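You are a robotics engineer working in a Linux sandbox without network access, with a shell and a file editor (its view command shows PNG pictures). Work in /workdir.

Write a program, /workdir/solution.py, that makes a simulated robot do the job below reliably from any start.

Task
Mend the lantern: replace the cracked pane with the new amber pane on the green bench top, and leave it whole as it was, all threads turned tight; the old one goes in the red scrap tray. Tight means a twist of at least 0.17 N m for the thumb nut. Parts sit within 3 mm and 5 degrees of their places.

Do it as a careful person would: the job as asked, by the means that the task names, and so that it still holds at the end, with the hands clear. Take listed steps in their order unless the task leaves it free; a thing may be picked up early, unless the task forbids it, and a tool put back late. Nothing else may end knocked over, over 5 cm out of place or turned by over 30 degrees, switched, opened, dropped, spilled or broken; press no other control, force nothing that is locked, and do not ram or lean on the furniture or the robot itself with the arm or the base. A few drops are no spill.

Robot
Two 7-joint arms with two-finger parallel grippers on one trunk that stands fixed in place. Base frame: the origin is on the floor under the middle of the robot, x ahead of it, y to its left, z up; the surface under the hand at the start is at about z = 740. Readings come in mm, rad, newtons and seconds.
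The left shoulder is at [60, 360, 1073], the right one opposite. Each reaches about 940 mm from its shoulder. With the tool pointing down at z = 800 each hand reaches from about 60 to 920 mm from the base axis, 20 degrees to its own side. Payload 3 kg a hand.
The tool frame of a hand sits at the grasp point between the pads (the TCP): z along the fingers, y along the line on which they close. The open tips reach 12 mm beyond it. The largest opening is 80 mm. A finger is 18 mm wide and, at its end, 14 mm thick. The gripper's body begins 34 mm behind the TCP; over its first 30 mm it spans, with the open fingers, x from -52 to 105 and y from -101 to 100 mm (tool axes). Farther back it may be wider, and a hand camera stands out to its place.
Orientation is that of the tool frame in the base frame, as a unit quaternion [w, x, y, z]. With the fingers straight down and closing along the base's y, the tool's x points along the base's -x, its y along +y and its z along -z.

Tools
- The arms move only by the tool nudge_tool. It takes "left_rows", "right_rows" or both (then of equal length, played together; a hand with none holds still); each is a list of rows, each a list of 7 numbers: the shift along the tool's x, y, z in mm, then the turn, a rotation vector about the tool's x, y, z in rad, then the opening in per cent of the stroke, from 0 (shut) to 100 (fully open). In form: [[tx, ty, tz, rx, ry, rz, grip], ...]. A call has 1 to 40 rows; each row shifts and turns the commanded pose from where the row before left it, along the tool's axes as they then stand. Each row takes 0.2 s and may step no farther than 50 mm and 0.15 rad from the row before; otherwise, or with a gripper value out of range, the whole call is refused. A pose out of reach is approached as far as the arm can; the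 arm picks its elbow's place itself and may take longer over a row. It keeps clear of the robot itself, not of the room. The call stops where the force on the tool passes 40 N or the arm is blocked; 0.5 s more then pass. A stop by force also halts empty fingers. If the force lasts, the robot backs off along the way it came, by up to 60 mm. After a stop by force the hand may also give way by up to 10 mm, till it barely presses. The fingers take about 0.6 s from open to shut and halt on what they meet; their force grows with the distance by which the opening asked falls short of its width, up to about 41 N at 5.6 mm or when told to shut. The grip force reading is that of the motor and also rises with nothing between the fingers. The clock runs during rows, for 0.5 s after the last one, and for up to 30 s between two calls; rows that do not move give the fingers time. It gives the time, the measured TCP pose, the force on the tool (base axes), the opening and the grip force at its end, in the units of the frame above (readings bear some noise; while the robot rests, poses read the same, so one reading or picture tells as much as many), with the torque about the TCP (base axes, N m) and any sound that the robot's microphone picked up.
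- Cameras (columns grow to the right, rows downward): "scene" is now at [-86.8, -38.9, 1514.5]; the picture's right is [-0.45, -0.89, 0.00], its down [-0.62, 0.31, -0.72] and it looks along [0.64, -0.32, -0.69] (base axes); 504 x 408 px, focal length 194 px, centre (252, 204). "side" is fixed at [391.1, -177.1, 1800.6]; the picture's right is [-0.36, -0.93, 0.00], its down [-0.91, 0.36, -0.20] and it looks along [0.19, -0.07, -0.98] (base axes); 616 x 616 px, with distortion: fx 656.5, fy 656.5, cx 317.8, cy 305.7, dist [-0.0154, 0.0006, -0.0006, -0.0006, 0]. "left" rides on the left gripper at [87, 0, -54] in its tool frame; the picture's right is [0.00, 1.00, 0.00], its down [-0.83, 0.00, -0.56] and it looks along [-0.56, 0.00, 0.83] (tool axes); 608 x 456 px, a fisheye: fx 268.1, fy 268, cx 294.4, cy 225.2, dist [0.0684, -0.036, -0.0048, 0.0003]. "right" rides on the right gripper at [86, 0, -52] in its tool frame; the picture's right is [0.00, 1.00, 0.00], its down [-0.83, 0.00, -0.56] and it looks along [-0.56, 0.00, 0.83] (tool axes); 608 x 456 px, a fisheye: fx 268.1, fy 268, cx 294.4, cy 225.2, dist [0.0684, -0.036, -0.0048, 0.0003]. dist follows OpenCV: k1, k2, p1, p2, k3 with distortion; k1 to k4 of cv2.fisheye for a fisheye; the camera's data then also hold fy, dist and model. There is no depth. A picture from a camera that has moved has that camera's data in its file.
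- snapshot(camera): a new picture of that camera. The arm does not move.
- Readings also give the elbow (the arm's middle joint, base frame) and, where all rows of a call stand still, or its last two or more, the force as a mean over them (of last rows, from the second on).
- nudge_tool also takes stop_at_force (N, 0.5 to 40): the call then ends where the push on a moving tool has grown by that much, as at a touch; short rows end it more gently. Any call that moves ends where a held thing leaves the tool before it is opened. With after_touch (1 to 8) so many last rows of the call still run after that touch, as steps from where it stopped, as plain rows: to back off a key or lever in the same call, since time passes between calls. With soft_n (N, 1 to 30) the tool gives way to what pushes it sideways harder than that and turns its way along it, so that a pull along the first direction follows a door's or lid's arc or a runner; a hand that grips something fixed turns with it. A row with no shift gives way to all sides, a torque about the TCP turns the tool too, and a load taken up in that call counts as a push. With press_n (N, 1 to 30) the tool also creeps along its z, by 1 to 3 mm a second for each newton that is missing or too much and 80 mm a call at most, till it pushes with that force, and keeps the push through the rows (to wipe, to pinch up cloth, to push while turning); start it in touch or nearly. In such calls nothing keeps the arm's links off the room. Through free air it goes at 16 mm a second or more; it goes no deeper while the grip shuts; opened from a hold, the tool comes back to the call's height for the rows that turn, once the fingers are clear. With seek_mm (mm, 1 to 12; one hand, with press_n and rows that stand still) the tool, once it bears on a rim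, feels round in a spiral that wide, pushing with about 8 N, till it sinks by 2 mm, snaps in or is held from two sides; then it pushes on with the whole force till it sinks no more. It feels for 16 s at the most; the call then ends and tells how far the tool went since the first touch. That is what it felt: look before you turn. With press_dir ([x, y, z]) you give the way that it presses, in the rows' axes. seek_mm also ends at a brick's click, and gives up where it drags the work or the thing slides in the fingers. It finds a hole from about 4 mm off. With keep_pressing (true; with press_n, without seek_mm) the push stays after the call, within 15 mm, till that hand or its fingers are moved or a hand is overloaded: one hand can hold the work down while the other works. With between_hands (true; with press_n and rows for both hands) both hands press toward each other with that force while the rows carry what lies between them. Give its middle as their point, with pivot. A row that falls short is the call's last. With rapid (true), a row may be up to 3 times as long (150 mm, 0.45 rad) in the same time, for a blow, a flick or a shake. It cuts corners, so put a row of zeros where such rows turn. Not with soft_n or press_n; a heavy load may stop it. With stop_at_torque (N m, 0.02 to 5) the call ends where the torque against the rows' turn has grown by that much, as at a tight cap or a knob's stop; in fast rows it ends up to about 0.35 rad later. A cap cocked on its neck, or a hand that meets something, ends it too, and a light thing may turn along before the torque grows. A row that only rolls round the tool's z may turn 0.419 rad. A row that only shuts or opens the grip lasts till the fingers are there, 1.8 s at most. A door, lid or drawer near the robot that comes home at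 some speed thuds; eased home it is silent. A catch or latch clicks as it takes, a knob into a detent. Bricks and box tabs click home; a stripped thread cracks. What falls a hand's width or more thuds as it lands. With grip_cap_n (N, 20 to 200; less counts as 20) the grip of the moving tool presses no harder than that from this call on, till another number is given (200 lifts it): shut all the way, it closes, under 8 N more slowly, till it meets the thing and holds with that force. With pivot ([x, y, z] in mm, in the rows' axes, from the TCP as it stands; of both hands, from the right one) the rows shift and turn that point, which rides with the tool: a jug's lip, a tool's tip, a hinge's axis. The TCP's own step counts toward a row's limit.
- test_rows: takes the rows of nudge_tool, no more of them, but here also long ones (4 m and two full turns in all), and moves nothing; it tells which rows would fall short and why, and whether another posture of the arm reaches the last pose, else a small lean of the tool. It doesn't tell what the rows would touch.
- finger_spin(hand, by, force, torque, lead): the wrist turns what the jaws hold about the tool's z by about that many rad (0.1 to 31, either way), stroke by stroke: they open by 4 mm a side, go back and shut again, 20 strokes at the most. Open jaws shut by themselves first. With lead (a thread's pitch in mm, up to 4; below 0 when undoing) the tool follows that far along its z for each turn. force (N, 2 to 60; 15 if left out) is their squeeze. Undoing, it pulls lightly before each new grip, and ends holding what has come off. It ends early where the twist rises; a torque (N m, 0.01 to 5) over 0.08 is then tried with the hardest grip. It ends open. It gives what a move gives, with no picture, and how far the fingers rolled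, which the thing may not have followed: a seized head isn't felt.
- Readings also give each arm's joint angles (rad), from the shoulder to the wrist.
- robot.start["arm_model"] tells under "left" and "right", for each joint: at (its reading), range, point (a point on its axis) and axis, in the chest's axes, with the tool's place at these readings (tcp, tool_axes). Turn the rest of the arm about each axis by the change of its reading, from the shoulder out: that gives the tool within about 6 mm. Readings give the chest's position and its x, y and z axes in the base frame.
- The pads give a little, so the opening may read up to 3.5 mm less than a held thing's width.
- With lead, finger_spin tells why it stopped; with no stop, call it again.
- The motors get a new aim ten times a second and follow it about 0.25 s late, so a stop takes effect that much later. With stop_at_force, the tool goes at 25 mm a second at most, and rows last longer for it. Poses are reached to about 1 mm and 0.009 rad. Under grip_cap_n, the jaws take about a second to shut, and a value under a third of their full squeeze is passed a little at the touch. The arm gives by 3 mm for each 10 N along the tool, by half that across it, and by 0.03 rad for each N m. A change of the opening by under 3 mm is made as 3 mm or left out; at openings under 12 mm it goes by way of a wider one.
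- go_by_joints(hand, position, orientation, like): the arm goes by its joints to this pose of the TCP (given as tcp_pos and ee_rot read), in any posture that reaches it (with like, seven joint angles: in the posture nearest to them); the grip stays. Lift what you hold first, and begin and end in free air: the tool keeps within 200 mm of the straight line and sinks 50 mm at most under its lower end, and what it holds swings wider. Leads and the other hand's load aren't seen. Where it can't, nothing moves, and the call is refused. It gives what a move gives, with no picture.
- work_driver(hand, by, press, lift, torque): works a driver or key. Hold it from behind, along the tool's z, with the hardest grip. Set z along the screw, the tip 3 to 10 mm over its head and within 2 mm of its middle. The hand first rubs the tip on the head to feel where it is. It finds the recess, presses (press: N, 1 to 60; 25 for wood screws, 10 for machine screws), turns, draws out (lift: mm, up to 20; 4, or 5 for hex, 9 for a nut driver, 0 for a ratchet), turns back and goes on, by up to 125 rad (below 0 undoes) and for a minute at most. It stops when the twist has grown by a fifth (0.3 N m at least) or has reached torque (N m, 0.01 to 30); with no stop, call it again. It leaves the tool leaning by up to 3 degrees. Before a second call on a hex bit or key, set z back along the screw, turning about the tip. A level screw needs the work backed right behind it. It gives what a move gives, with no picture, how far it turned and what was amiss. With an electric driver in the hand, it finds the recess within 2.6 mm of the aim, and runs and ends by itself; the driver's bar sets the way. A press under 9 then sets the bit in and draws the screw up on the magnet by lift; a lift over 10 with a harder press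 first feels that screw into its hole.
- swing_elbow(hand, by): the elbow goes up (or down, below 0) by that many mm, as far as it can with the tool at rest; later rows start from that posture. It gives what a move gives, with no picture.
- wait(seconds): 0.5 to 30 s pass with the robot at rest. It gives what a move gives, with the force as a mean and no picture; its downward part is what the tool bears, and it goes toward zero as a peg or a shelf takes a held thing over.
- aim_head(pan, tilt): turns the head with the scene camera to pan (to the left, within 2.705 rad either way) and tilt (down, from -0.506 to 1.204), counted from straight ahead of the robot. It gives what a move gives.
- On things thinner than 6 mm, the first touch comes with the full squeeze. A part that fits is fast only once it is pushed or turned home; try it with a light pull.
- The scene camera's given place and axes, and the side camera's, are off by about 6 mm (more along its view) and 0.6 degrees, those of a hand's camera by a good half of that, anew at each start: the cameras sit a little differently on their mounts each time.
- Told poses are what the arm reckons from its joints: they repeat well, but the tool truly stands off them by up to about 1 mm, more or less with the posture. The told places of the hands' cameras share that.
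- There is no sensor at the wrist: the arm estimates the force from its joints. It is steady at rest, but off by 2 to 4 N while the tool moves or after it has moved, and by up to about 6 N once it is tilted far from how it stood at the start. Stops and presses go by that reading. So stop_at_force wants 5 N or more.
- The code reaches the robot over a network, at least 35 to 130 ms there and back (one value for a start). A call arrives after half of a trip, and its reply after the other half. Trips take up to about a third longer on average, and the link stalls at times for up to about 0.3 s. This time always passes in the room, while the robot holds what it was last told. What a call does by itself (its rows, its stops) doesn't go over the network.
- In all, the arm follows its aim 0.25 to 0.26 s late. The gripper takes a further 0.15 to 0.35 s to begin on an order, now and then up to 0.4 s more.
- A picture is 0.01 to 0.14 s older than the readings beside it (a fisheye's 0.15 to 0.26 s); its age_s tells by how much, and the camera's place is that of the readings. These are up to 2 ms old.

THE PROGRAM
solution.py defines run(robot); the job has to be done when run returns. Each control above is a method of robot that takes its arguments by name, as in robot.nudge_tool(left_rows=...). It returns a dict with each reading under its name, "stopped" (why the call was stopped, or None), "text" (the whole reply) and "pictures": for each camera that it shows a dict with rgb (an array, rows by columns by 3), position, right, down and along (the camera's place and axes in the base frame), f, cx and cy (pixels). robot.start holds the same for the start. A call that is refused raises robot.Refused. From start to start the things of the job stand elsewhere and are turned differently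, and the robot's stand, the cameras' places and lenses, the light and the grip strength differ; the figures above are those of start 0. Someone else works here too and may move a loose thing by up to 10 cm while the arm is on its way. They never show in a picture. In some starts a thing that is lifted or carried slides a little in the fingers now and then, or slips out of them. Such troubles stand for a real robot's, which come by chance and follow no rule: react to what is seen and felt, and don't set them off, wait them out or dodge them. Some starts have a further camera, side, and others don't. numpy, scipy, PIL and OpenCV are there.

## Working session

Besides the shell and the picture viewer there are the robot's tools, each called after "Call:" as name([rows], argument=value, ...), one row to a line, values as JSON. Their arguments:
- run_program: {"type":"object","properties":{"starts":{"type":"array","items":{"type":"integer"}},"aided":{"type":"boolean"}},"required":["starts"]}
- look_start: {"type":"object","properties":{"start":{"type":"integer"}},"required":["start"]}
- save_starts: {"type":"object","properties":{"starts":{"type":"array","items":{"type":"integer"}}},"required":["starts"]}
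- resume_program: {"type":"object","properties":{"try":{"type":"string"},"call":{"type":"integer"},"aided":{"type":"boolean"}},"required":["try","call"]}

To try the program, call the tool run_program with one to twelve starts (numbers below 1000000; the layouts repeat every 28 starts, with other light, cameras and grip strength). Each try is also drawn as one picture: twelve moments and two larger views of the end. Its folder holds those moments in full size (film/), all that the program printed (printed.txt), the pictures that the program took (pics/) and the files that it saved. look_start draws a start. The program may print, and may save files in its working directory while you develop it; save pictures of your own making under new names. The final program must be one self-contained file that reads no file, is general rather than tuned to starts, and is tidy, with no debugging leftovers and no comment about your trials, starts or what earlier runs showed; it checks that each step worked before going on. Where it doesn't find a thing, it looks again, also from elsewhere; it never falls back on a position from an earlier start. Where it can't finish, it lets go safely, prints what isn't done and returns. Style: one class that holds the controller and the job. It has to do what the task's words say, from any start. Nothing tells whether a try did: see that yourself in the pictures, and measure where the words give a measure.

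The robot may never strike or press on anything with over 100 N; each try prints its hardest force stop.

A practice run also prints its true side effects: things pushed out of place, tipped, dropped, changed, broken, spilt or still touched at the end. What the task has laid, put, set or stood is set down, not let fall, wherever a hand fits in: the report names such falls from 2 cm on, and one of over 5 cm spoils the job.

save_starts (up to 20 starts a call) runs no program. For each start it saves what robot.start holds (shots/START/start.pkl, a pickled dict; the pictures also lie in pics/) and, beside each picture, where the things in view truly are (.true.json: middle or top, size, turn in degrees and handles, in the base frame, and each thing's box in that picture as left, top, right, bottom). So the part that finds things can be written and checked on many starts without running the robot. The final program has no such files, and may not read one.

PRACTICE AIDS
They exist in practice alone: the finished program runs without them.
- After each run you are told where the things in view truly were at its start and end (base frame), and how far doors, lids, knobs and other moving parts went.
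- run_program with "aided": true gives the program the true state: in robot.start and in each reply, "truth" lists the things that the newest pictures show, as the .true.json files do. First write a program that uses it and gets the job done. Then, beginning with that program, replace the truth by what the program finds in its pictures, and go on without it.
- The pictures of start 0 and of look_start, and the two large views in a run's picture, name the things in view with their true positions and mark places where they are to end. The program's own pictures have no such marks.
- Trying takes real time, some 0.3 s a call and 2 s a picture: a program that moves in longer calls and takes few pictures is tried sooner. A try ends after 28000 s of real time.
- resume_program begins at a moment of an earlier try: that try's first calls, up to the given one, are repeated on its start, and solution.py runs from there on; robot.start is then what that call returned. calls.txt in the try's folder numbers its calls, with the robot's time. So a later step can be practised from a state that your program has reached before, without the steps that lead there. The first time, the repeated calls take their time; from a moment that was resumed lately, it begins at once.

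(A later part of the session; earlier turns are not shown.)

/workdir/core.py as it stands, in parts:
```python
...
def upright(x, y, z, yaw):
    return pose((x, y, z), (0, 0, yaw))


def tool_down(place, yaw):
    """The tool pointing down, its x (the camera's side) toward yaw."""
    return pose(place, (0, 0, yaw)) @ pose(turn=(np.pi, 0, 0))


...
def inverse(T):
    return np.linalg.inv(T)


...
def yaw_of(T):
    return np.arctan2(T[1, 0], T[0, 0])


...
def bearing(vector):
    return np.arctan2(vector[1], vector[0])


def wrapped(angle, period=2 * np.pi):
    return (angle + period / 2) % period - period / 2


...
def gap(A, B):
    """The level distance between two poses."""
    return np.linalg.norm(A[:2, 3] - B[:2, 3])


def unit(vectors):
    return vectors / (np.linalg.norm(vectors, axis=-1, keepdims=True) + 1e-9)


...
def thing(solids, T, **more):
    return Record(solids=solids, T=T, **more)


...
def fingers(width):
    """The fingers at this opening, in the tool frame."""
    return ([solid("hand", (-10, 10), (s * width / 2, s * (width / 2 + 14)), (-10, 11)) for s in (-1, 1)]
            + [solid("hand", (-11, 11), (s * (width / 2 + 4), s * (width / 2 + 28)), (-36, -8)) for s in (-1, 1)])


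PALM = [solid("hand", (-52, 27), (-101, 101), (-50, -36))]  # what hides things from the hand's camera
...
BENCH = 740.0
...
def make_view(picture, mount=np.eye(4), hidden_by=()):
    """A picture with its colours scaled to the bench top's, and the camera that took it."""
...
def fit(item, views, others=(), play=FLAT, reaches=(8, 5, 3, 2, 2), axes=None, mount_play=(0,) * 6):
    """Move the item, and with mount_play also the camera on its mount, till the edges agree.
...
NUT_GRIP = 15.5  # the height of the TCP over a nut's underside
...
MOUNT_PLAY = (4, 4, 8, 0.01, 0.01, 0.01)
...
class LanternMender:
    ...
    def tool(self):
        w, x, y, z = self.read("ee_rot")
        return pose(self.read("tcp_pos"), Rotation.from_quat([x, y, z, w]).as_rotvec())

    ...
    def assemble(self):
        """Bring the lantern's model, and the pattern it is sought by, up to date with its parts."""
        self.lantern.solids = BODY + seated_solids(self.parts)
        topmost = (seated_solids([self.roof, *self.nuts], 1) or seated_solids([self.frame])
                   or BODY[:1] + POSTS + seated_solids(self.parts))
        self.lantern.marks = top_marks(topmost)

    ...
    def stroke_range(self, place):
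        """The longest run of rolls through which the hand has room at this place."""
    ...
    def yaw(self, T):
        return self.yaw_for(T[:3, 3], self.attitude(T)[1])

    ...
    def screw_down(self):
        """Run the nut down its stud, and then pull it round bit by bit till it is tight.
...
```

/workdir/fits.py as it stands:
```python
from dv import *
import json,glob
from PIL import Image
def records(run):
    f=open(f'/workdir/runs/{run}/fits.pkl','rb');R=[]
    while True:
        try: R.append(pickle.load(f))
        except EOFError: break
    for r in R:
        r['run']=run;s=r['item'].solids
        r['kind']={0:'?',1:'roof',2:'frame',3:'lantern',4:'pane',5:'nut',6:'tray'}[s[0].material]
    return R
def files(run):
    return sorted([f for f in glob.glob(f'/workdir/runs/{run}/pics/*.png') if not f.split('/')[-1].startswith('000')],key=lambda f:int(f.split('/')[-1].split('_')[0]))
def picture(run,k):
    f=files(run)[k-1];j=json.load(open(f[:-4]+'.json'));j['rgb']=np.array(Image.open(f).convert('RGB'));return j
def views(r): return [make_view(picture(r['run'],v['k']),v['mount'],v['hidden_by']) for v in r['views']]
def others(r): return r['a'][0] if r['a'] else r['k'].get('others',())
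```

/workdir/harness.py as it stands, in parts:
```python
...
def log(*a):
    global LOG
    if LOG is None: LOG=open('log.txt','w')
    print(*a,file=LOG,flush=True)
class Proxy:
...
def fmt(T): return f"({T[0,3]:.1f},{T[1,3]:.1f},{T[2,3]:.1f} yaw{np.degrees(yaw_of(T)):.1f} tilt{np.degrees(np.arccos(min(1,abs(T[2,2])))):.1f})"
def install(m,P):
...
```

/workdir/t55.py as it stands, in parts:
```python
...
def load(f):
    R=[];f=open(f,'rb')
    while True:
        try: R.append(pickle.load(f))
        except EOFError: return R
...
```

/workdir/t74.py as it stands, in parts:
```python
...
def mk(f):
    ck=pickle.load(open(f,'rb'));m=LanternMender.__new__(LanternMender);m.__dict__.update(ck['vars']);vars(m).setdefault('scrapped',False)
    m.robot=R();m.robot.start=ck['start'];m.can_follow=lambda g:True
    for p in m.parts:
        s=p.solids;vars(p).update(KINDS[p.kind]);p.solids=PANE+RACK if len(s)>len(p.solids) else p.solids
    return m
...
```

Call:
run_program(starts=[1022,1023,1024,1025,1026,1027,1028,1029,1030,1031,1032,1033])

```text
start 1022: the program ran to its end; ended at 759 s after 377 calls; force stops 0; side effects: none; picture: runs/106_start1022/film.png
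truly, at the start (base frame, mm): white lantern middle [539.0, -212.0, 807.0], turned -75.0 degrees; amber pane middle [525.0, -162.0, 795.0], turned 15.0 degrees; amber pane middle [552.0, -262.0, 795.0], turned 15.0 degrees; amber pane middle [570.0, -555.0, 791.0], turned -90.0 degrees; lantern frame middle [539.0, -212.0, 847.0], turned -75.0 degrees; lantern roof middle [539.0, -212.0, 878.0], turned -75.0 degrees; thumb nut middle [475.0, -176.0, 871.0], turned -75.0 degrees; thumb nut middle [602.0, -248.0, 871.0], turned -75.0 degrees; cracked pane middle [488.0, -226.0, 795.0], turned -75.0 degrees; red scrap tray top [445.0, -496.0, 744.0], turned 168.0 degrees; red scrap tray middle [445.0, -496.0, 752.0], turned 168.0 degrees; leaflet middle [734.0, -123.0, 885.0], turned -89.0 degrees
truly, at the end (base frame, mm): white lantern middle [536.0, -221.0, 807.0], turned -81.0 degrees; amber pane middle [529.0, -169.0, 795.0], turned 9.0 degrees; amber pane middle [485.0, -228.0, 795.0], turned -82.0 degrees; lantern frame middle [536.0, -220.0, 847.0], turned -81.0 degrees; lantern roof middle [536.0, -220.0, 878.0], turned -81.0 degrees; thumb nut middle [477.0, -177.0, 871.0], turned -90.0 degrees; thumb nut middle [595.0, -264.0, 871.0], turned -64.0 degrees; cracked pane middle [443.0, -483.0, 746.0], turned 3.0 degrees; red scrap tray top [445.0, -496.0, 744.0], turned 168.0 degrees; red scrap tray middle [445.0, -496.0, 752.0], turned 168.0 degrees
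The lantern is mended.

start 1023: the program ran to its end; ended at 904 s after 545 calls; force stops 0; side effects: none; picture: runs/106_start1023/film.png
truly, at the start (base frame, mm): white lantern middle [593.0, -220.0, 807.0], turned -61.0 degrees; amber pane middle [638.0, -195.0, 795.0], turned -61.0 degrees; amber pane middle [568.0, -175.0, 795.0], turned 29.0 degrees; amber pane middle [618.0, -266.0, 795.0], turned 29.0 degrees; amber pane middle [570.0, -605.0, 791.0], turned -90.0 degrees; lantern frame middle [593.0, -220.0, 847.0], turned -61.0 degrees; lantern roof middle [593.0, -220.0, 878.0], turned -61.0 degrees; thumb nut middle [522.0, -200.0, 871.0], turned -61.0 degrees; thumb nut middle [664.0, -240.0, 871.0], turned -61.0 degrees; cracked pane middle [547.0, -246.0, 795.0], turned -61.0 degrees; red scrap tray top [423.0, -524.0, 744.0], turned -47.0 degrees; leaflet middle [769.0, -150.0, 885.0], turned -90.0 degrees; red scrap tray middle [423.0, -524.0, 752.0], turned -47.0 degrees
truly, at the end (base frame, mm): white lantern middle [598.0, -213.0, 807.0], turned -67.0 degrees; amber pane middle [646.0, -192.0, 795.0], turned -67.0 degrees; amber pane middle [577.0, -165.0, 795.0], turned 23.0 degrees; amber pane middle [550.0, -234.0, 795.0], turned -67.0 degrees; lantern frame middle [598.0, -213.0, 847.0], turned -67.0 degrees; lantern roof middle [599.0, -213.0, 878.0], turned -67.0 degrees; thumb nut middle [530.0, -186.0, 871.0], turned -54.0 degrees; thumb nut middle [667.0, -241.0, 871.0], turned 95.0 degrees; cracked pane middle [419.0, -529.0, 746.0], turned -47.0 degrees; red scrap tray top [423.0, -524.0, 744.0], turned -47.0 degrees; red scrap tray middle [423.0, -524.0, 752.0], turned -47.0 degrees
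The lantern is mended.

start 1024: the program ran to its end; ended at 732 s after 397 calls; force stops 0; side effects: none; picture: runs/106_start1024/film.png
truly, at the start (base frame, mm): white lantern middle [528.0, -316.0, 807.0], turned -106.0 degrees; amber pane middle [542.0, -266.0, 795.0], turned -16.0 degrees; amber pane middle [513.0, -366.0, 795.0], turned -16.0 degrees; amber pane middle [620.0, -505.0, 791.0], turned -90.0 degrees; lantern frame middle [528.0, -316.0, 847.0], turned -106.0 degrees; lantern roof middle [528.0, -316.0, 878.0], turned -106.0 degrees; thumb nut middle [493.0, -251.0, 871.0], turned -106.0 degrees; thumb nut middle [563.0, -380.0, 871.0], turned -106.0 degrees; cracked pane middle [478.0, -301.0, 795.0], turned -106.0 degrees; red scrap tray top [480.0, -520.0, 744.0], turned -90.0 degrees; leaflet middle [794.0, -144.0, 885.0], turned -91.0 degrees; red scrap tray middle [480.0, -520.0, 752.0], turned -90.0 degrees
truly, at the end (base frame, mm): white lantern middle [529.0, -316.0, 807.0], turned -106.0 degrees; amber pane middle [544.0, -266.0, 795.0], turned -16.0 degrees; amber pane middle [479.0, -302.0, 795.0], turned 73.0 degrees; lantern frame middle [530.0, -316.0, 847.0], turned -107.0 degrees; lantern roof middle [529.0, -316.0, 878.0], turned -107.0 degrees; thumb nut middle [494.0, -252.0, 871.0], turned -135.0 degrees; thumb nut middle [565.0, -381.0, 871.0], turned -119.0 degrees; cracked pane middle [479.0, -524.0, 746.0], turned 165.0 degrees; red scrap tray top [480.0, -520.0, 744.0], turned -90.0 degrees; red scrap tray middle [480.0, -520.0, 752.0], turned -90.0 degrees
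The lantern is mended.

start 1025: the program ran to its end; ended at 944 s after 507 calls; force stops 2, the hardest at 43 N; side effects: ln nut2 is still touched; picture: runs/106_start1025/film.png
truly, at the start (base frame, mm): white lantern middle [658.0, 233.0, 807.0], turned 29.0 degrees; amber pane middle [633.0, 278.0, 795.0], turned 29.0 degrees; amber pane middle [612.0, 208.0, 795.0], turned 119.0 degrees; amber pane middle [866.0, 81.0, 791.0], turned -45.0 degrees; lantern frame middle [658.0, 233.0, 847.0], turned 29.0 degrees; lantern roof middle [658.0, 233.0, 878.0], turned 29.0 degrees; thumb nut middle [637.0, 162.0, 871.0], turned 29.0 degrees; thumb nut middle [678.0, 303.0, 871.0], turned 29.0 degrees; cracked pane middle [683.0, 187.0, 795.0], turned 29.0 degrees; red scrap tray top [768.0, 6.0, 744.0], turned -135.0 degrees; leaflet middle [643.0, 506.0, 885.0], turned -43.0 degrees; red scrap tray middle [768.0, 6.0, 752.0], turned -135.0 degrees
truly, at the end (base frame, mm): white lantern middle [705.0, 10.0, 940.0], turned 122.0 degrees; amber pane middle [664.0, -23.0, 950.0], turned 122.0 degrees; amber pane middle [721.0, -25.0, 904.0], turned -134.0 degrees; amber pane middle [675.0, 50.0, 959.0], turned -134.0 degrees; amber pane middle [732.0, 47.0, 912.0], turned 122.0 degrees; lantern frame middle [729.0, 4.0, 971.0], turned 122.0 degrees; lantern roof middle [748.0, -2.0, 995.0], turned 122.0 degrees; thumb nut middle [525.0, 161.0, 751.0], turned -162.0 degrees; thumb nut middle [687.0, 1.0, 1036.0], turned -94.0 degrees; cracked pane middle [767.0, 3.0, 746.0], turned -45.0 degrees; red scrap tray top [768.0, 6.0, 744.0], turned -135.0 degrees; red scrap tray middle [768.0, 6.0, 752.0], turned -135.0 degrees
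Stopped: the arm met something on its way. Not done: screw on the first nut, screw on the second nut, draw back.
The arm stays where it is: the lantern can't be found.

start 1026: the program ran to its end; ended at 803 s after 458 calls; force stops 0; side effects: none; picture: runs/106_start1026/film.png
truly, at the start (base frame, mm): white lantern middle [634.0, 257.0, 807.0], turned -36.0 degrees; amber pane middle [592.0, 288.0, 795.0], turned 54.0 degrees; amber pane middle [676.0, 226.0, 795.0], turned 54.0 degrees; amber pane middle [902.0, -25.0, 791.0], turned -45.0 degrees; lantern frame middle [634.0, 257.0, 847.0], turned -36.0 degrees; lantern roof middle [634.0, 257.0, 878.0], turned -36.0 degrees; thumb nut middle [561.0, 246.0, 871.0], turned -36.0 degrees; thumb nut middle [707.0, 268.0, 871.0], turned -36.0 degrees; cracked pane middle [603.0, 215.0, 795.0], turned -36.0 degrees; red scrap tray top [711.0, 24.0, 744.0], turned 119.0 degrees; light switch rocker middle [555.0, 697.0, 1193.0], turned to 7.0 degrees (shut -7.0, open 7.0); leaflet middle [748.0, 407.0, 885.0], turned -42.0 degrees; red scrap tray middle [711.0, 24.0, 752.0], turned 119.0 degrees
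truly, at the end (base frame, mm): white lantern middle [636.0, 259.0, 807.0], turned -37.0 degrees; amber pane middle [595.0, 291.0, 795.0], turned 53.0 degrees; amber pane middle [605.0, 218.0, 795.0], turned -37.0 degrees; lantern frame middle [636.0, 259.0, 847.0], turned -38.0 degrees; lantern roof middle [636.0, 260.0, 878.0], turned -38.0 degrees; thumb nut middle [564.0, 250.0, 871.0], turned 58.0 degrees; thumb nut middle [709.0, 269.0, 871.0], turned 45.0 degrees; cracked pane middle [715.0, 28.0, 746.0], turned -46.0 degrees; red scrap tray top [708.0, 22.0, 744.0], turned 119.0 degrees
truly, parts that move: light switch rocker turns from -7 (shut) to 7 (open) degrees: 7 at the start, 7 to 7 on the way, 7 at the end
The lantern is mended.

start 1027: the program ran to its end; ended at 915 s after 485 calls; force stops 0; side effects: none; picture: runs/106_start1027/film.png
truly, at the start (base frame, mm): white lantern middle [517.0, 338.0, 807.0], turned -55.0 degrees; amber pane middle [487.0, 381.0, 795.0], turned 35.0 degrees; amber pane middle [546.0, 296.0, 795.0], turned 35.0 degrees; amber pane middle [866.0, 81.0, 791.0], turned -45.0 degrees; lantern frame middle [517.0, 338.0, 847.0], turned -55.0 degrees; lantern roof middle [517.0, 338.0, 878.0], turned -55.0 degrees; thumb nut middle [444.0, 351.0, 871.0], turned -55.0 degrees; thumb nut middle [589.0, 325.0, 871.0], turned -55.0 degrees; cracked pane middle [474.0, 309.0, 795.0], turned -55.0 degrees; red scrap tray top [660.0, 128.0, 744.0], turned 149.0 degrees; red scrap tray middle [660.0, 128.0, 752.0], turned 149.0 degrees
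truly, at the end (base frame, mm): white lantern middle [517.0, 344.0, 807.0], turned -61.0 degrees; amber pane middle [542.0, 298.0, 795.0], turned 29.0 degrees; amber pane middle [472.0, 318.0, 795.0], turned -61.0 degrees; lantern frame middle [517.0, 343.0, 847.0], turned -61.0 degrees; lantern roof middle [517.0, 343.0, 878.0], turned -61.0 degrees; thumb nut middle [446.0, 364.0, 871.0], turned 35.0 degrees; thumb nut middle [588.0, 323.0, 871.0], turned 34.0 degrees; cracked pane middle [657.0, 120.0, 746.0], turned -16.0 degrees; red scrap tray top [659.0, 125.0, 744.0], turned 149.0 degrees
The lantern is mended.

start 1028: the program ran to its end; ended at 719 s after 382 calls; force stops 0; side effects: none; picture: runs/106_start1028/film.png
truly, at the start (base frame, mm): white lantern middle [480.0, -256.0, 807.0], turned -119.0 degrees; amber pane middle [525.0, -281.0, 795.0], turned -119.0 degrees; amber pane middle [505.0, -211.0, 795.0], turned -29.0 degrees; amber pane middle [455.0, -302.0, 795.0], turned -29.0 degrees; amber pane middle [570.0, -605.0, 791.0], turned -90.0 degrees; lantern frame middle [480.0, -256.0, 847.0], turned -119.0 degrees; lantern roof middle [480.0, -256.0, 878.0], turned -119.0 degrees; thumb nut middle [459.0, -186.0, 871.0], turned -119.0 degrees; thumb nut middle [500.0, -327.0, 871.0], turned -119.0 degrees; cracked pane middle [434.0, -231.0, 795.0], turned -119.0 degrees; red scrap tray top [430.0, -620.0, 744.0], turned -90.0 degrees; leaflet middle [667.0, -238.0, 885.0], turned -93.0 degrees; light switch rocker middle [835.0, 150.0, 1193.0], turned to 7.0 degrees (shut -7.0, open 7.0); red scrap tray middle [430.0, -620.0, 752.0], turned -90.0 degrees
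truly, at the end (base frame, mm): white lantern middle [479.0, -258.0, 807.0], turned -119.0 degrees; amber pane middle [525.0, -284.0, 795.0], turned -119.0 degrees; amber pane middle [505.0, -213.0, 795.0], turned -29.0 degrees; amber pane middle [454.0, -303.0, 795.0], turned -29.0 degrees; amber pane middle [434.0, -233.0, 795.0], turned 61.0 degrees; lantern frame middle [479.0, -257.0, 847.0], turned -119.0 degrees; lantern roof middle [480.0, -258.0, 878.0], turned -119.0 degrees; thumb nut middle [460.0, -187.0, 871.0], turned -92.0 degrees; thumb nut middle [499.0, -329.0, 871.0], turned -163.0 degrees; cracked pane middle [433.0, -614.0, 746.0], turned 165.0 degrees; red scrap tray top [430.0, -620.0, 744.0], turned -90.0 degrees; leaflet middle [667.0, -238.0, 885.0], turned -93.0 degrees
truly, parts that move: light switch rocker turns from -7 (shut) to 7 (open) degrees: 7 at the start, 7 to 7 on the way, 7 at the end
The lantern is mended.

start 1029: the program ran to its end; ended at 838 s after 442 calls; force stops 0; side effects: none; picture: runs/106_start1029/film.png
truly, at the start (base frame, mm): white lantern middle [588.0, -133.0, 807.0], turned -29.0 degrees; amber pane middle [543.0, -108.0, 795.0], turned 61.0 degrees; amber pane middle [634.0, -159.0, 795.0], turned 61.0 degrees; amber pane middle [620.0, -505.0, 791.0], turned -90.0 degrees; lantern frame middle [588.0, -133.0, 847.0], turned -29.0 degrees; lantern roof middle [588.0, -133.0, 878.0], turned -29.0 degrees; thumb nut middle [518.0, -153.0, 871.0], turned -29.0 degrees; thumb nut middle [659.0, -114.0, 871.0], turned -29.0 degrees; cracked pane middle [563.0, -179.0, 795.0], turned -29.0 degrees; red scrap tray top [491.0, -456.0, 744.0], turned -126.0 degrees;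 red scrap tray middle [491.0, -456.0, 752.0], turned -126.0 degrees; leaflet middle [795.0, -50.0, 885.0], turned -95.0 degrees
truly, at the end (base frame, mm): white lantern middle [588.0, -134.0, 807.0], turned -29.0 degrees; amber pane middle [542.0, -109.0, 795.0], turned 61.0 degrees; amber pane middle [634.0, -159.0, 795.0], turned 61.0 degrees; amber pane middle [563.0, -179.0, 795.0], turned -29.0 degrees; lantern frame middle [589.0, -134.0, 847.0], turned -29.0 degrees; lantern roof middle [588.0, -134.0, 878.0], turned -29.0 degrees; thumb nut middle [518.0, -154.0, 871.0], turned -19.0 degrees; thumb nut middle [659.0, -114.0, 871.0], turned 113.0 degrees; cracked pane middle [492.0, -453.0, 746.0], turned -21.0 degrees; red scrap tray top [491.0, -456.0, 744.0], turned -126.0 degrees; red scrap tray middle [491.0, -456.0, 752.0], turned -126.0 degrees
The lantern is mended.

start 1030: the program ran to its end; ended at 747 s after 366 calls; force stops 0; side effects: none; picture: runs/106_start1030/film.png
truly, at the start (base frame, mm): white lantern middle [440.0, -191.0, 807.0], turned -88.0 degrees; amber pane middle [438.0, -139.0, 795.0], turned 2.0 degrees; amber pane middle [441.0, -243.0, 795.0], turned 2.0 degrees; amber pane middle [570.0, -505.0, 791.0], turned -90.0 degrees; lantern frame middle [440.0, -191.0, 847.0], turned -88.0 degrees; lantern roof middle [440.0, -191.0, 878.0], turned -88.0 degrees; thumb nut middle [386.0, -141.0, 871.0], turned -88.0 degrees; thumb nut middle [493.0, -242.0, 871.0], turned -88.0 degrees; cracked pane middle [388.0, -193.0, 795.0], turned -88.0 degrees; red scrap tray top [448.0, -467.0, 744.0], turned -14.0 degrees; red scrap tray middle [448.0, -467.0, 752.0], turned -14.0 degrees
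truly, at the end (base frame, mm): white lantern middle [440.0, -194.0, 807.0], turned -90.0 degrees; amber pane middle [441.0, -141.0, 795.0], turned 0.0 degrees; amber pane middle [440.0, -246.0, 795.0], turned 0.0 degrees; amber pane middle [389.0, -194.0, 795.0], turned 90.0 degrees; lantern frame middle [441.0, -194.0, 847.0], turned -90.0 degrees; lantern roof middle [441.0, -194.0, 878.0], turned -90.0 degrees; thumb nut middle [388.0, -142.0, 871.0], turned -114.0 degrees; thumb nut middle [492.0, -246.0, 871.0], turned -107.0 degrees; cracked pane middle [448.0, -468.0, 746.0], turned -179.0 degrees; red scrap tray top [448.0, -473.0, 744.0], turned -14.0 degrees; red scrap tray middle [448.0, -473.0, 752.0], turned -14.0 degrees
The lantern is mended.

start 1031: the program ran to its end; ended at 761 s after 423 calls; force stops 0; side effects: none; picture: runs/106_start1031/film.png
truly, at the start (base frame, mm): white lantern middle [447.0, -340.0, 807.0], turned -122.0 degrees; amber pane middle [474.0, -296.0, 795.0], turned -32.0 degrees; amber pane middle [420.0, -385.0, 795.0], turned -32.0 degrees; amber pane middle [570.0, -555.0, 791.0], turned -90.0 degrees; lantern frame middle [447.0, -340.0, 847.0], turned -122.0 degrees; lantern roof middle [447.0, -340.0, 878.0], turned -122.0 degrees; thumb nut middle [430.0, -269.0, 871.0], turned -122.0 degrees; thumb nut middle [464.0, -412.0, 871.0], turned -122.0 degrees; cracked pane middle [403.0, -313.0, 795.0], turned -122.0 degrees; red scrap tray top [430.0, -570.0, 744.0], turned -90.0 degrees; leaflet middle [713.0, -162.0, 885.0], turned -99.0 degrees; red scrap tray middle [430.0, -570.0, 752.0], turned -90.0 degrees
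truly, at the end (base frame, mm): white lantern middle [444.0, -341.0, 807.0], turned -126.0 degrees; amber pane middle [475.0, -300.0, 795.0], turned -36.0 degrees; amber pane middle [402.0, -311.0, 795.0], turned 54.0 degrees; lantern frame middle [444.0, -341.0, 847.0], turned -126.0 degrees; lantern roof middle [444.0, -341.0, 878.0], turned -126.0 degrees; thumb nut middle [433.0, -269.0, 871.0], turned -172.0 degrees; thumb nut middle [456.0, -414.0, 871.0], turned -154.0 degrees; cracked pane middle [432.0, -570.0, 746.0], turned 165.0 degrees; red scrap tray top [430.0, -570.0, 744.0], turned -90.0 degrees
The lantern is mended.

start 1032: the program ran to its end; ended at 771 s after 420 calls; force stops 0; side effects: none; picture: runs/106_start1032/film.png
truly, at the start (base frame, mm): white lantern middle [707.0, 69.0, 807.0], turned -74.0 degrees; amber pane middle [693.0, 119.0, 795.0], turned 16.0 degrees; amber pane middle [722.0, 19.0, 795.0], turned 16.0 degrees; amber pane middle [902.0, -25.0, 791.0], turned -45.0 degrees; lantern frame middle [707.0, 69.0, 847.0], turned -74.0 degrees; lantern roof middle [707.0, 69.0, 878.0], turned -74.0 degrees; thumb nut middle [643.0, 105.0, 871.0], turned -74.0 degrees; thumb nut middle [772.0, 34.0, 871.0], turned -74.0 degrees; cracked pane middle [657.0, 55.0, 795.0], turned -74.0 degrees; red scrap tray top [813.0, -134.0, 744.0], turned -45.0 degrees; leaflet middle [741.0, 317.0, 885.0], turned -51.0 degrees; red scrap tray middle [813.0, -134.0, 752.0], turned -45.0 degrees
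truly, at the end (base frame, mm): white lantern middle [713.0, 74.0, 807.0], turned -83.0 degrees; amber pane middle [719.0, 23.0, 795.0], turned 7.0 degrees; amber pane middle [661.0, 67.0, 795.0], turned 97.0 degrees; lantern frame middle [713.0, 74.0, 847.0], turned -83.0 degrees; lantern roof middle [713.0, 74.0, 878.0], turned -83.0 degrees; thumb nut middle [655.0, 120.0, 871.0], turned 11.0 degrees; thumb nut middle [771.0, 29.0, 871.0], turned 29.0 degrees; cracked pane middle [812.0, -133.0, 746.0], turned -120.0 degrees; red scrap tray top [813.0, -134.0, 744.0], turned -45.0 degrees
truly, parts that move: light switch rocker turns from -7 (shut) to 7 (open) degrees: 7 at the start, 7 to 7 on the way, 7 at the end
The lantern is mended.

start 1033: the program ran to its end; ended at 776 s after 407 calls; force stops 0; side effects: none; picture: runs/106_start1033/film.png
truly, at the start (base frame, mm): white lantern middle [425.0, -257.0, 807.0], turned -140.0 degrees; amber pane middle [458.0, -297.0, 795.0], turned -140.0 degrees; amber pane middle [465.0, -223.0, 795.0], turned -50.0 degrees; amber pane middle [385.0, -290.0, 795.0], turned -50.0 degrees; amber pane middle [520.0, -605.0, 791.0], turned -90.0 degrees; lantern frame middle [425.0, -257.0, 847.0], turned -140.0 degrees; lantern roof middle [425.0, -257.0, 878.0], turned -140.0 degrees; thumb nut middle [432.0, -183.0, 871.0], turned -140.0 degrees; thumb nut middle [418.0, -330.0, 871.0], turned -140.0 degrees; cracked pane middle [392.0, -217.0, 795.0], turned -140.0 degrees; red scrap tray top [380.0, -620.0, 744.0], turned -90.0 degrees; red scrap tray middle [380.0, -620.0, 752.0], turned -90.0 degrees; leaflet middle [673.0, -138.0, 885.0], turned -79.0 degrees
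truly, at the end (base frame, mm): white lantern middle [424.0, -256.0, 807.0], turned -141.0 degrees; amber pane middle [465.0, -223.0, 795.0], turned -51.0 degrees; amber pane middle [383.0, -288.0, 795.0], turned -51.0 degrees; amber pane middle [391.0, -216.0, 795.0], turned 39.0 degrees; lantern frame middle [424.0, -256.0, 847.0], turned -141.0 degrees; lantern roof middle [424.0, -256.0, 878.0], turned -141.0 degrees; thumb nut middle [432.0, -183.0, 871.0], turned -109.0 degrees; thumb nut middle [416.0, -329.0, 871.0], turned -98.0 degrees; cracked pane middle [380.0, -626.0, 746.0], turned 165.0 degrees; red scrap tray top [380.0, -620.0, 744.0], turned -90.0 degrees
The lantern is mended.
```

View /workdir/runs/106_start1025/film.png

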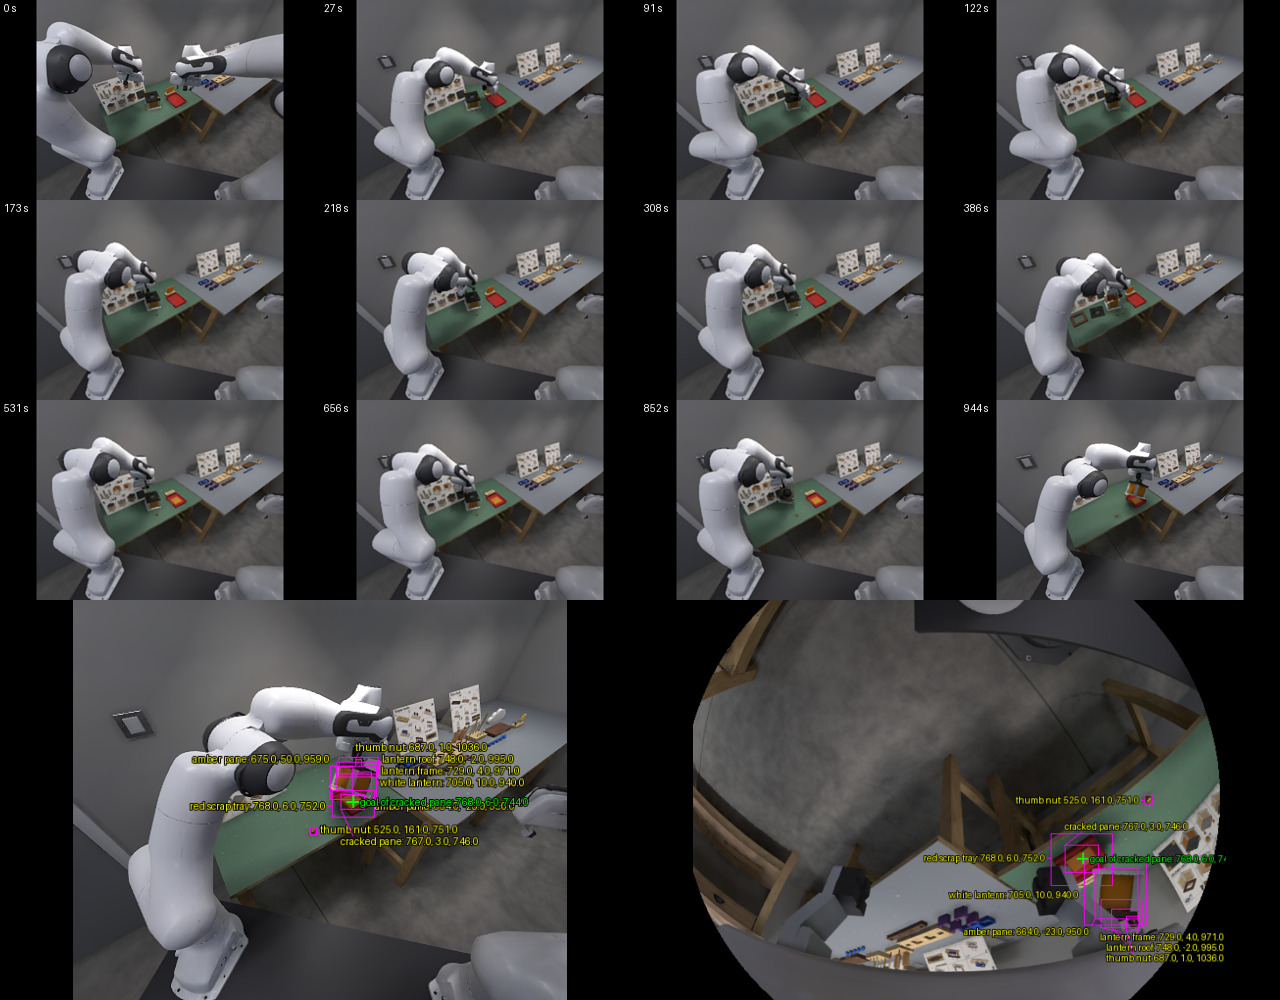

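```bash
cd /workdir && ls runs/106_start1025 && wc -l runs/106_start1025/calls.txt && sed -n 1,3p runs/106_start1025/calls.txt | cut -c1-300; sed -n 240,507p runs/106_start1025/calls.txt | cut -c1-110 | awk '{printf "%s\n",$0}' | grep -v snapshot | head -190
```

```text
calls.txt
film
film.png
pics
printed.txt
solution.py
507 runs/106_start1025/calls.txt
1 0.1 s snapshot
2 0.3 s snapshot
3 1.4 s nudge_tool
240 504.8 s nudge_tool
242 506.7 s nudge_tool
243 508.6 s nudge_tool
245 509.9 s nudge_tool
246 511.3 s nudge_tool
247 512.6 s nudge_tool
248 514.4 s nudge_tool
250 520.2 s nudge_tool
252 521.3 s nudge_tool
253 522.2 s nudge_tool
254 524.0 s nudge_tool
255 525.1 s nudge_tool
256 526.7 s nudge_tool
257 530.6 s nudge_tool
259 532.2 s nudge_tool
260 534.5 s nudge_tool
261 535.8 s nudge_tool
262 553.3 s nudge_tool
263 554.4 s nudge_tool
264 556.8 s nudge_tool
265 558.1 s nudge_tool
266 559.8 s nudge_tool
267 562.2 s nudge_tool
268 563.5 s nudge_tool
269 565.2 s nudge_tool
270 567.5 s nudge_tool
271 568.9 s nudge_tool
272 570.4 s nudge_tool
273 572.7 s nudge_tool
274 574.3 s nudge_tool
275 575.8 s nudge_tool
276 578.3 s nudge_tool
277 579.7 s nudge_tool
278 581.2 s nudge_tool
279 583.5 s nudge_tool
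280 585.1 s nudge_tool
281 586.6 s nudge_tool
282 589.0 s nudge_tool
283 590.4 s nudge_tool
284 592.1 s nudge_tool
285 594.3 s nudge_tool
286 595.6 s nudge_tool
287 597.1 s nudge_tool
288 599.5 s nudge_tool
289 600.9 s nudge_tool
290 602.4 s nudge_tool
291 604.5 s nudge_tool
292 605.7 s nudge_tool
293 607.2 s nudge_tool
294 609.5 s nudge_tool
295 611.7 s nudge_tool
296 613.2 s nudge_tool
297 616.1 s nudge_tool
298 617.4 s nudge_tool
299 619.0 s nudge_tool
300 621.3 s nudge_tool
301 622.7 s nudge_tool
302 624.2 s nudge_tool
303 626.6 s nudge_tool
304 628.1 s nudge_tool
305 629.6 s nudge_tool
306 631.8 s nudge_tool
307 633.1 s nudge_tool
308 634.7 s nudge_tool
309 637.0 s nudge_tool
310 638.4 s nudge_tool
311 640.0 s nudge_tool
312 642.3 s nudge_tool
313 643.7 s nudge_tool
314 645.2 s nudge_tool
315 647.5 s nudge_tool
316 648.9 s nudge_tool
317 650.5 s nudge_tool
318 652.8 s nudge_tool
319 654.2 s nudge_tool
320 655.7 s nudge_tool
321 658.0 s nudge_tool
322 659.4 s nudge_tool
323 660.9 s nudge_tool
324 663.3 s nudge_tool
325 664.6 s nudge_tool
326 666.1 s nudge_tool
327 668.6 s nudge_tool
328 670.2 s nudge_tool
329 671.7 s nudge_tool
330 674.1 s nudge_tool
331 675.4 s nudge_tool
332 677.0 s nudge_tool
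333 679.4 s nudge_tool
334 680.7 s nudge_tool
335 682.2 s nudge_tool
336 684.6 s nudge_tool
337 686.0 s nudge_tool
338 687.5 s nudge_tool
339 689.9 s nudge_tool
340 691.2 s nudge_tool
341 692.7 s nudge_tool
342 694.9 s nudge_tool
343 696.3 s nudge_tool
344 697.1 s nudge_tool
346 698.6 s nudge_tool
348 700.0 s nudge_tool
350 701.4 s nudge_tool
352 702.8 s nudge_tool
354 704.2 s nudge_tool
356 705.7 s nudge_tool
358 707.1 s nudge_tool
360 708.6 s nudge_tool
362 710.0 s nudge_tool
364 711.6 s nudge_tool
366 714.5 s nudge_tool
367 715.8 s nudge_tool
368 716.6 s nudge_tool
370 718.0 s nudge_tool
372 719.4 s nudge_tool
374 720.8 s nudge_tool
376 722.2 s nudge_tool
378 723.6 s nudge_tool
380 725.0 s nudge_tool
382 726.4 s nudge_tool
384 727.7 s nudge_tool
386 729.1 s nudge_tool
388 730.4 s nudge_tool
390 731.8 s nudge_tool
392 733.2 s nudge_tool
394 736.2 s nudge_tool
395 737.5 s nudge_tool
396 738.4 s nudge_tool
398 739.8 s nudge_tool
400 741.1 s nudge_tool
402 742.5 s nudge_tool
404 743.9 s nudge_tool
406 745.4 s nudge_tool
408 746.8 s nudge_tool
410 748.2 s nudge_tool
412 749.6 s nudge_tool
414 751.0 s nudge_tool
416 753.8 s nudge_tool
417 755.3 s nudge_tool
418 756.0 s nudge_tool
420 757.4 s nudge_tool
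422 758.7 s nudge_tool
424 760.1 s nudge_tool
426 761.5 s nudge_tool
428 763.0 s nudge_tool
430 764.4 s nudge_tool
432 765.8 s nudge_tool
434 767.2 s nudge_tool
436 768.6 s nudge_tool
438 770.0 s nudge_tool
440 771.4 s nudge_tool
442 772.8 s nudge_tool
444 775.8 s nudge_tool
445 777.1 s nudge_tool
446 779.7 s nudge_tool
447 783.6 s nudge_tool
449 787.5 s nudge_tool
451 793.9 s nudge_tool
453 797.7 s nudge_tool
455 804.9 s nudge_tool
457 808.7 s nudge_tool
459 815.1 s nudge_tool
461 819.4 s nudge_tool
463 832.6 s nudge_tool
464 834.0 s nudge_tool
465 835.7 s nudge_tool
466 836.9 s nudge_tool
467 839.1 s nudge_tool
468 844.8 s nudge_tool
469 848.9 s nudge_tool
470 852.2 s nudge_tool
472 856.5 s nudge_tool
474 860.3 s nudge_tool
476 866.7 s nudge_tool
478 870.5 s nudge_tool
480 878.6 s nudge_tool
482 882.4 s nudge_tool
484 889.0 s nudge_tool
486 894.8 s nudge_tool
488 898.7 s nudge_tool
490 904.7 s nudge_tool
492 909.0 s nudge_tool
494 912.9 s nudge_tool
496 919.2 s nudge_tool
498 923.1 s nudge_tool
500 930.2 s nudge_tool
502 934.1 s nudge_tool
504 940.0 s nudge_tool
506 943.9 s nudge_tool
```

```bash
cd /workdir && ls runs/106_start1025/pics | grep png | wc -l; ls runs/106_start1025/pics | grep png | tail -80 | tr '\n' ' '; cat pv.py; cat runs/106_start1025/pics/$(ls runs/106_start1025/pics | grep json | tail -1) | tr -d ' \n' | cut -c1-500
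```

```text
124
273_left.png 280_left.png 283_left.png 288_left.png 290_left.png 298_left.png 390_left.png 392_left.png 394_left.png 396_left.png 398_left.png 400_left.png 402_left.png 404_left.png 406_left.png 408_left.png 410_left.png 414_left.png 416_left.png 418_left.png 420_left.png 422_left.png 424_left.png 426_left.png 428_left.png 431_left.png 433_left.png 435_left.png 437_left.png 439_left.png 443_left.png 445_left.png 447_left.png 449_left.png 451_left.png 453_left.png 455_left.png 457_left.png 459_left.png 461_left.png 465_left.png 467_left.png 469_left.png 471_left.png 473_left.png 475_left.png 477_left.png 479_left.png 482_left.png 484_left.png 486_left.png 488_left.png 490_left.png 495_left.png 497_left.png 499_left.png 501_left.png 503_left.png 506_left.png 508_left.png 510_left.png 520_left.png 522_left.png 524_left.png 526_left.png 528_left.png 530_left.png 532_left.png 534_left.png 536_left.png 539_left.png 541_left.png 543_left.png 545_left.png 547_left.png 549_left.png 551_left.png 553_left.png 555_left.png 557_left.png """pv.py run call1 call2 ... -> my/v.png : pictures of these snapshot calls"""
import sys,re
from fits import *
run=sys.argv[1];ks={};n=0
for l in open(f'runs/{run}/log.txt'):
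    m=re.match(r'  #(\d+) snap',l)
    if m: n+=1;ks[int(m.group(1))]=n
F=files(run);a=[Image.open(F[ks[int(c)]-1]) for c in sys.argv[2:]]
w=min(len(a),2);im=Image.new('RGB',(608*w,456*((len(a)+1)//2)))
for i,x in enumerate(a): im.paste(x,(608*(i%2),456*(i//2)))
im.save('my/v.png')
{"position":[772.6,-23.6,1094.9],"right":[-0.2847,-0.9586,0.0005],"down":[-0.795,0.2364,0.5586],"along":[-0.5356,0.1585,-0.8294],"f":268.1,"cx":294.4,"cy":225.2,"fy":268.0,"dist":[0.0684,-0.036,-0.0048,0.0003],"model":"fisheye","age_s":0.198}
```

```bash
cd /workdir && python - <<'EOF'
from PIL import Image,ImageDraw
import json
ks=[290,298,390,410,439,461,465,479,490,495,499,510]
im=Image.new('RGB',(3*456,4*342))
for i,k in enumerate(ks):
    x=Image.open(f'runs/106_start1025/pics/{k}_left.png').convert('RGB').resize((456,342));ImageDraw.Draw(x).text((4,4),str(k),fill='yellow');im.paste(x,(456*(i%3),342*(i//3)))
im.save('my/v.png')
import glob,numpy as np
for f in sorted(glob.glob('runs/106_start1025/pics/*left.json'))[-79:-18]:
    j=json.load(open(f));r,d,a,p=(np.array(j[k]) for k in('right','down','along','position'))
    x=-0.83*d-0.56*a;z=-0.56*d+0.83*a;tcp=p-87*x+54*z
    print(f[-13:-10],tcp.round(1),round(np.degrees(np.arctan2(x[1],x[0]))),end=' | ')
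EOF
```

```text
280 [658.6 232.2 936.2] 122 | 283 [659.4 232.8 912. ] 122 | 288 [658.8 232.3 931.9] 122 | 290 [572.8 112.5 790.7] -147 | 298 [676.8 306.1 937.4] -144 | 390 [676.5 308.  876. ] -117 | 392 [676.3 308.1 875.9] -123 | 394 [676.5 308.2 876. ] -128 | 396 [676.5 307.9 876.1] -134 | 398 [676.7 308.  875.7] -140 | 400 [677.  308.  875.9] -146 | 402 [676.7 308.1 875.8] -151 | 404 [676.8 308.1 876. ] -157 | 406 [677.  308.  875.7] -163 | 408 [677.1 308.1 875.7] -169 | 410 [676.9 308.2 875.9] -174 | 414 [676.5 307.7 876.3] -102 | 416 [676.7 308.  876.5] -108 | 418 [676.6 307.8 876.4] -113 | 420 [676.7 307.8 876.3] -119 | 422 [676.7 307.8 876.4] -124 | 424 [677.5 307.9 876.2] -130 | 426 [677.1 307.7 875.7] -136 | 428 [677.3 308.  875.2] -142 | 431 [677.7 308.2 874.8] -148 | 433 [677.  307.9 874.6] -153 | 435 [677.3 308.1 874.5] -159 | 437 [677.5 307.9 874.6] -165 | 439 [677.6 308.1 874.6] -170 | 443 [676.8 307.2 875.8] -102 | 445 [677.3 307.5 875.6] -108 | 447 [676.8 307.1 875.4] -114 | 449 [677.8 307.4 874.9] -119 | 451 [678.1 307.3 874.7] -125 | 453 [678.  307.2 874.8] -130 | 455 [677.9 307.2 874.2] -136 | 457 [677.9 307.1 874.5] -142 | 459 [677.6 307.4 873.9] -148 | 461 [678.  307.9 873.7] -154 | 465 [676.8 307.  876.5] -102 | 467 [677.4 307.2 876.8] -107 | 469 [677.6 307.1 876.7] -113 | 471 [677.4 306.8 876.6] -119 | 473 [677.5 307.2 876.8] -125 | 475 [678.5 307.  876.6] -130 | 477 [677.9 307.1 876.2] -136 | 479 [677.6 307.1 876.4] -142 | 482 [677.9 307.  876.4] -147 | 484 [676.8 306.9 876.3] -153 | 486 [676.4 307.5 876.4] -159 | 488 [677.6 307.2 876.1] -165 | 490 [676.9 307.5 875.4] -171 | 495 [ 648.   311.3 1039.3] 175 | 497 [ 669.6  279.6 1039.2] -105 | 499 [ 676.7  337.1 1040. ] 89 | 501 [ 705.6  311.9 1039.9] 9 | 503 [655.5 329.6 968.3] 177 | 506 [677.8 300.2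 969.1] -103 | 508 [582.5 355.6 969.6] 91 | 510 [731.2 236.3 968.9] 11 | 520 [687.2 328.5 936.7] -151 | 
```

View /workdir/my/v.png

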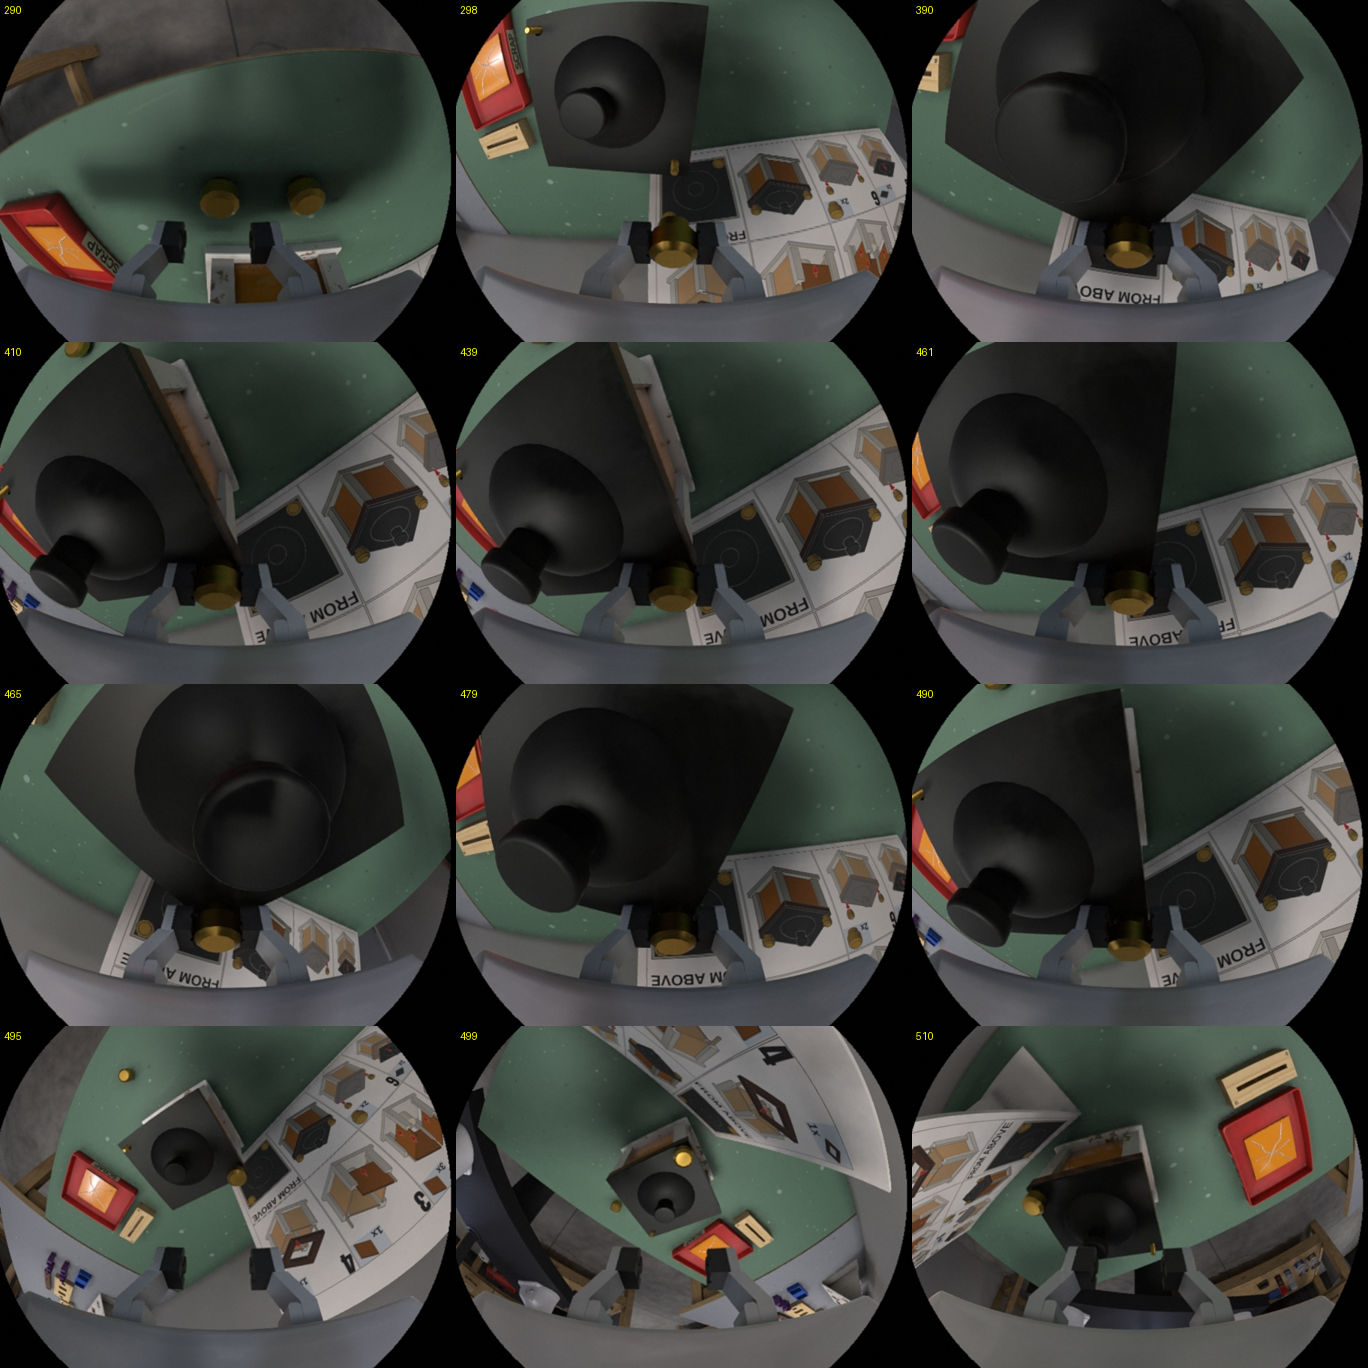

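```bash
cd /workdir && cat > t75.py <<'EOF'
import json,glob,pickle
from PIL import Image
from t74 import *
m=mk('runs/105_start325/ck1.pkl')
def view(f,mount=np.eye(4),w=80):
    j=json.load(open(f));j['rgb']=np.array(Image.open(f[:-4]+'png').convert('RGB'))
    r,d,a,p=(np.array(j[k]) for k in('right','down','along','position'))
    T=np.eye(4);T[:3,0]=unit(-0.83*d-0.56*a);T[:3,1]=r;T[:3,2]=np.cross(T[:3,0],r);T[:3,3]=p-87*T[:3,0]+54*T[:3,2]
    return make_view(j,mount,[thing(PALM+fingers(w),T)]),T
if __name__=='__main__':
    F=sorted(glob.glob('runs/106_start1025/pics/*left.json'))
    V=[view(f) for f in F[:16]]
    for f,(v,T) in zip(F,V): print(f[-13:-10],T[:3,3].round(),end=' | ')
    V=[v for v,T in V[6:14] if 900<T[2,3]<1050]
    r=fit(m.lantern,V,reaches=(12,8,8,5,3,2,2),mount_play=MOUNT_PLAY);print(len(V),r.share,fmt(r.T),r.mount[:3,3]);pickle.dump(r.mount,open('my/mount1025.pkl','wb'))
EOF
python t75.py
cat > x11.py <<'EOF'
from t74 import *
import harness
def run(robot,n0=332,left=0.9,after=None):
    P=Proxy(robot,n0);m=mk('/workdir/runs/105_start325/ck5.pkl');del m.can_follow
    P.start=dict(m.robot.start,**robot.start);m.robot=P;P.m=m;m.state=robot.start;install(m,P)
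    m.mount=pickle.load(open('/workdir/my/mount1025.pkl','rb'))
    log([(t['name'],t['centre'],t['yaw']) for t in P.truth]);log(robot.start['left_moment'],fmt(m.tool()))
    o=robot.snapshot(camera='left');L=[t for t in o['truth'] if t['name']=='white lantern'][0];log(L)
    m.lantern.T=upright(*L['centre'][:2],BENCH,yaw_of(m.lantern.T)+wrapped(np.radians(L['yaw'])-yaw_of(m.lantern.T),np.pi/2))
    for p in (m.roof,m.frame): p.seated=True
    m.new_pane.T=None;m.old_pane.seated=True
    nut=min(m.nuts,key=lambda n:gap(m.lantern.T@n.home,m.tool()));m.assemble()
    m.aim=m.tool();m.opening=0;m.held=nut;m.hold=inverse(tool_down((0,0,NUT_GRIP),0))
    m.stroke_range=lambda place:[m.yaw(tool_down(place,np.radians(a+180)@np.ones(1) if 0 else np.radians(a)+YAW0)) for a in (-175.5,-96.3)]
    YAW0=0
    x=m.tool()[:3,0];log('x dir',np.degrees(np.arctan2(x[1],x[0])),'yaw',np.degrees(m.yaw(m.tool())),np.degrees(m.stroke_range(m.tool()[:3,3])))
    core.TURNS=core.THREAD=left
    try: (after or (lambda m:m.screw_down()))(m)
    except Exception as e: log('EXC',repr(e))
EOF
python - <<'EOF'
from core import *
print(np.degrees(bearing(tool_down((0,0,0),0.3)[:3,0])))
EOF
printf 'import sys;sys.path.insert(0,"/workdir")\nfrom x11 import run\n' > solution.py
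```

```text
000 [ 583.  367. 1034.] | 001 [ 583.  367. 1034.] | 008 [ 521.   58. 1110.] | 011 [ 604.  450. 1110.] | 013 [ 621.  242. 1110.] | 016 [ 650.  236. 1111.] | 019 [691.  94. 910.] | 021 [ 658.  234. 1020.] | 024 [658. 233. 940.] | 026 [797. 266. 910.] | 029 [658. 233. 941.] | 031 [596. 347. 911.] | 034 [545. 170. 911.] | 036 [659. 234. 940.] | 039 [639. 163. 933.] | 071 [639. 164. 887.] | 8 0.7617196988098129 (658.3,233.1,740.0 yaw28.8 tilt0.0) [ 1.87  0.04 -5.14]
17.1887338539247
```

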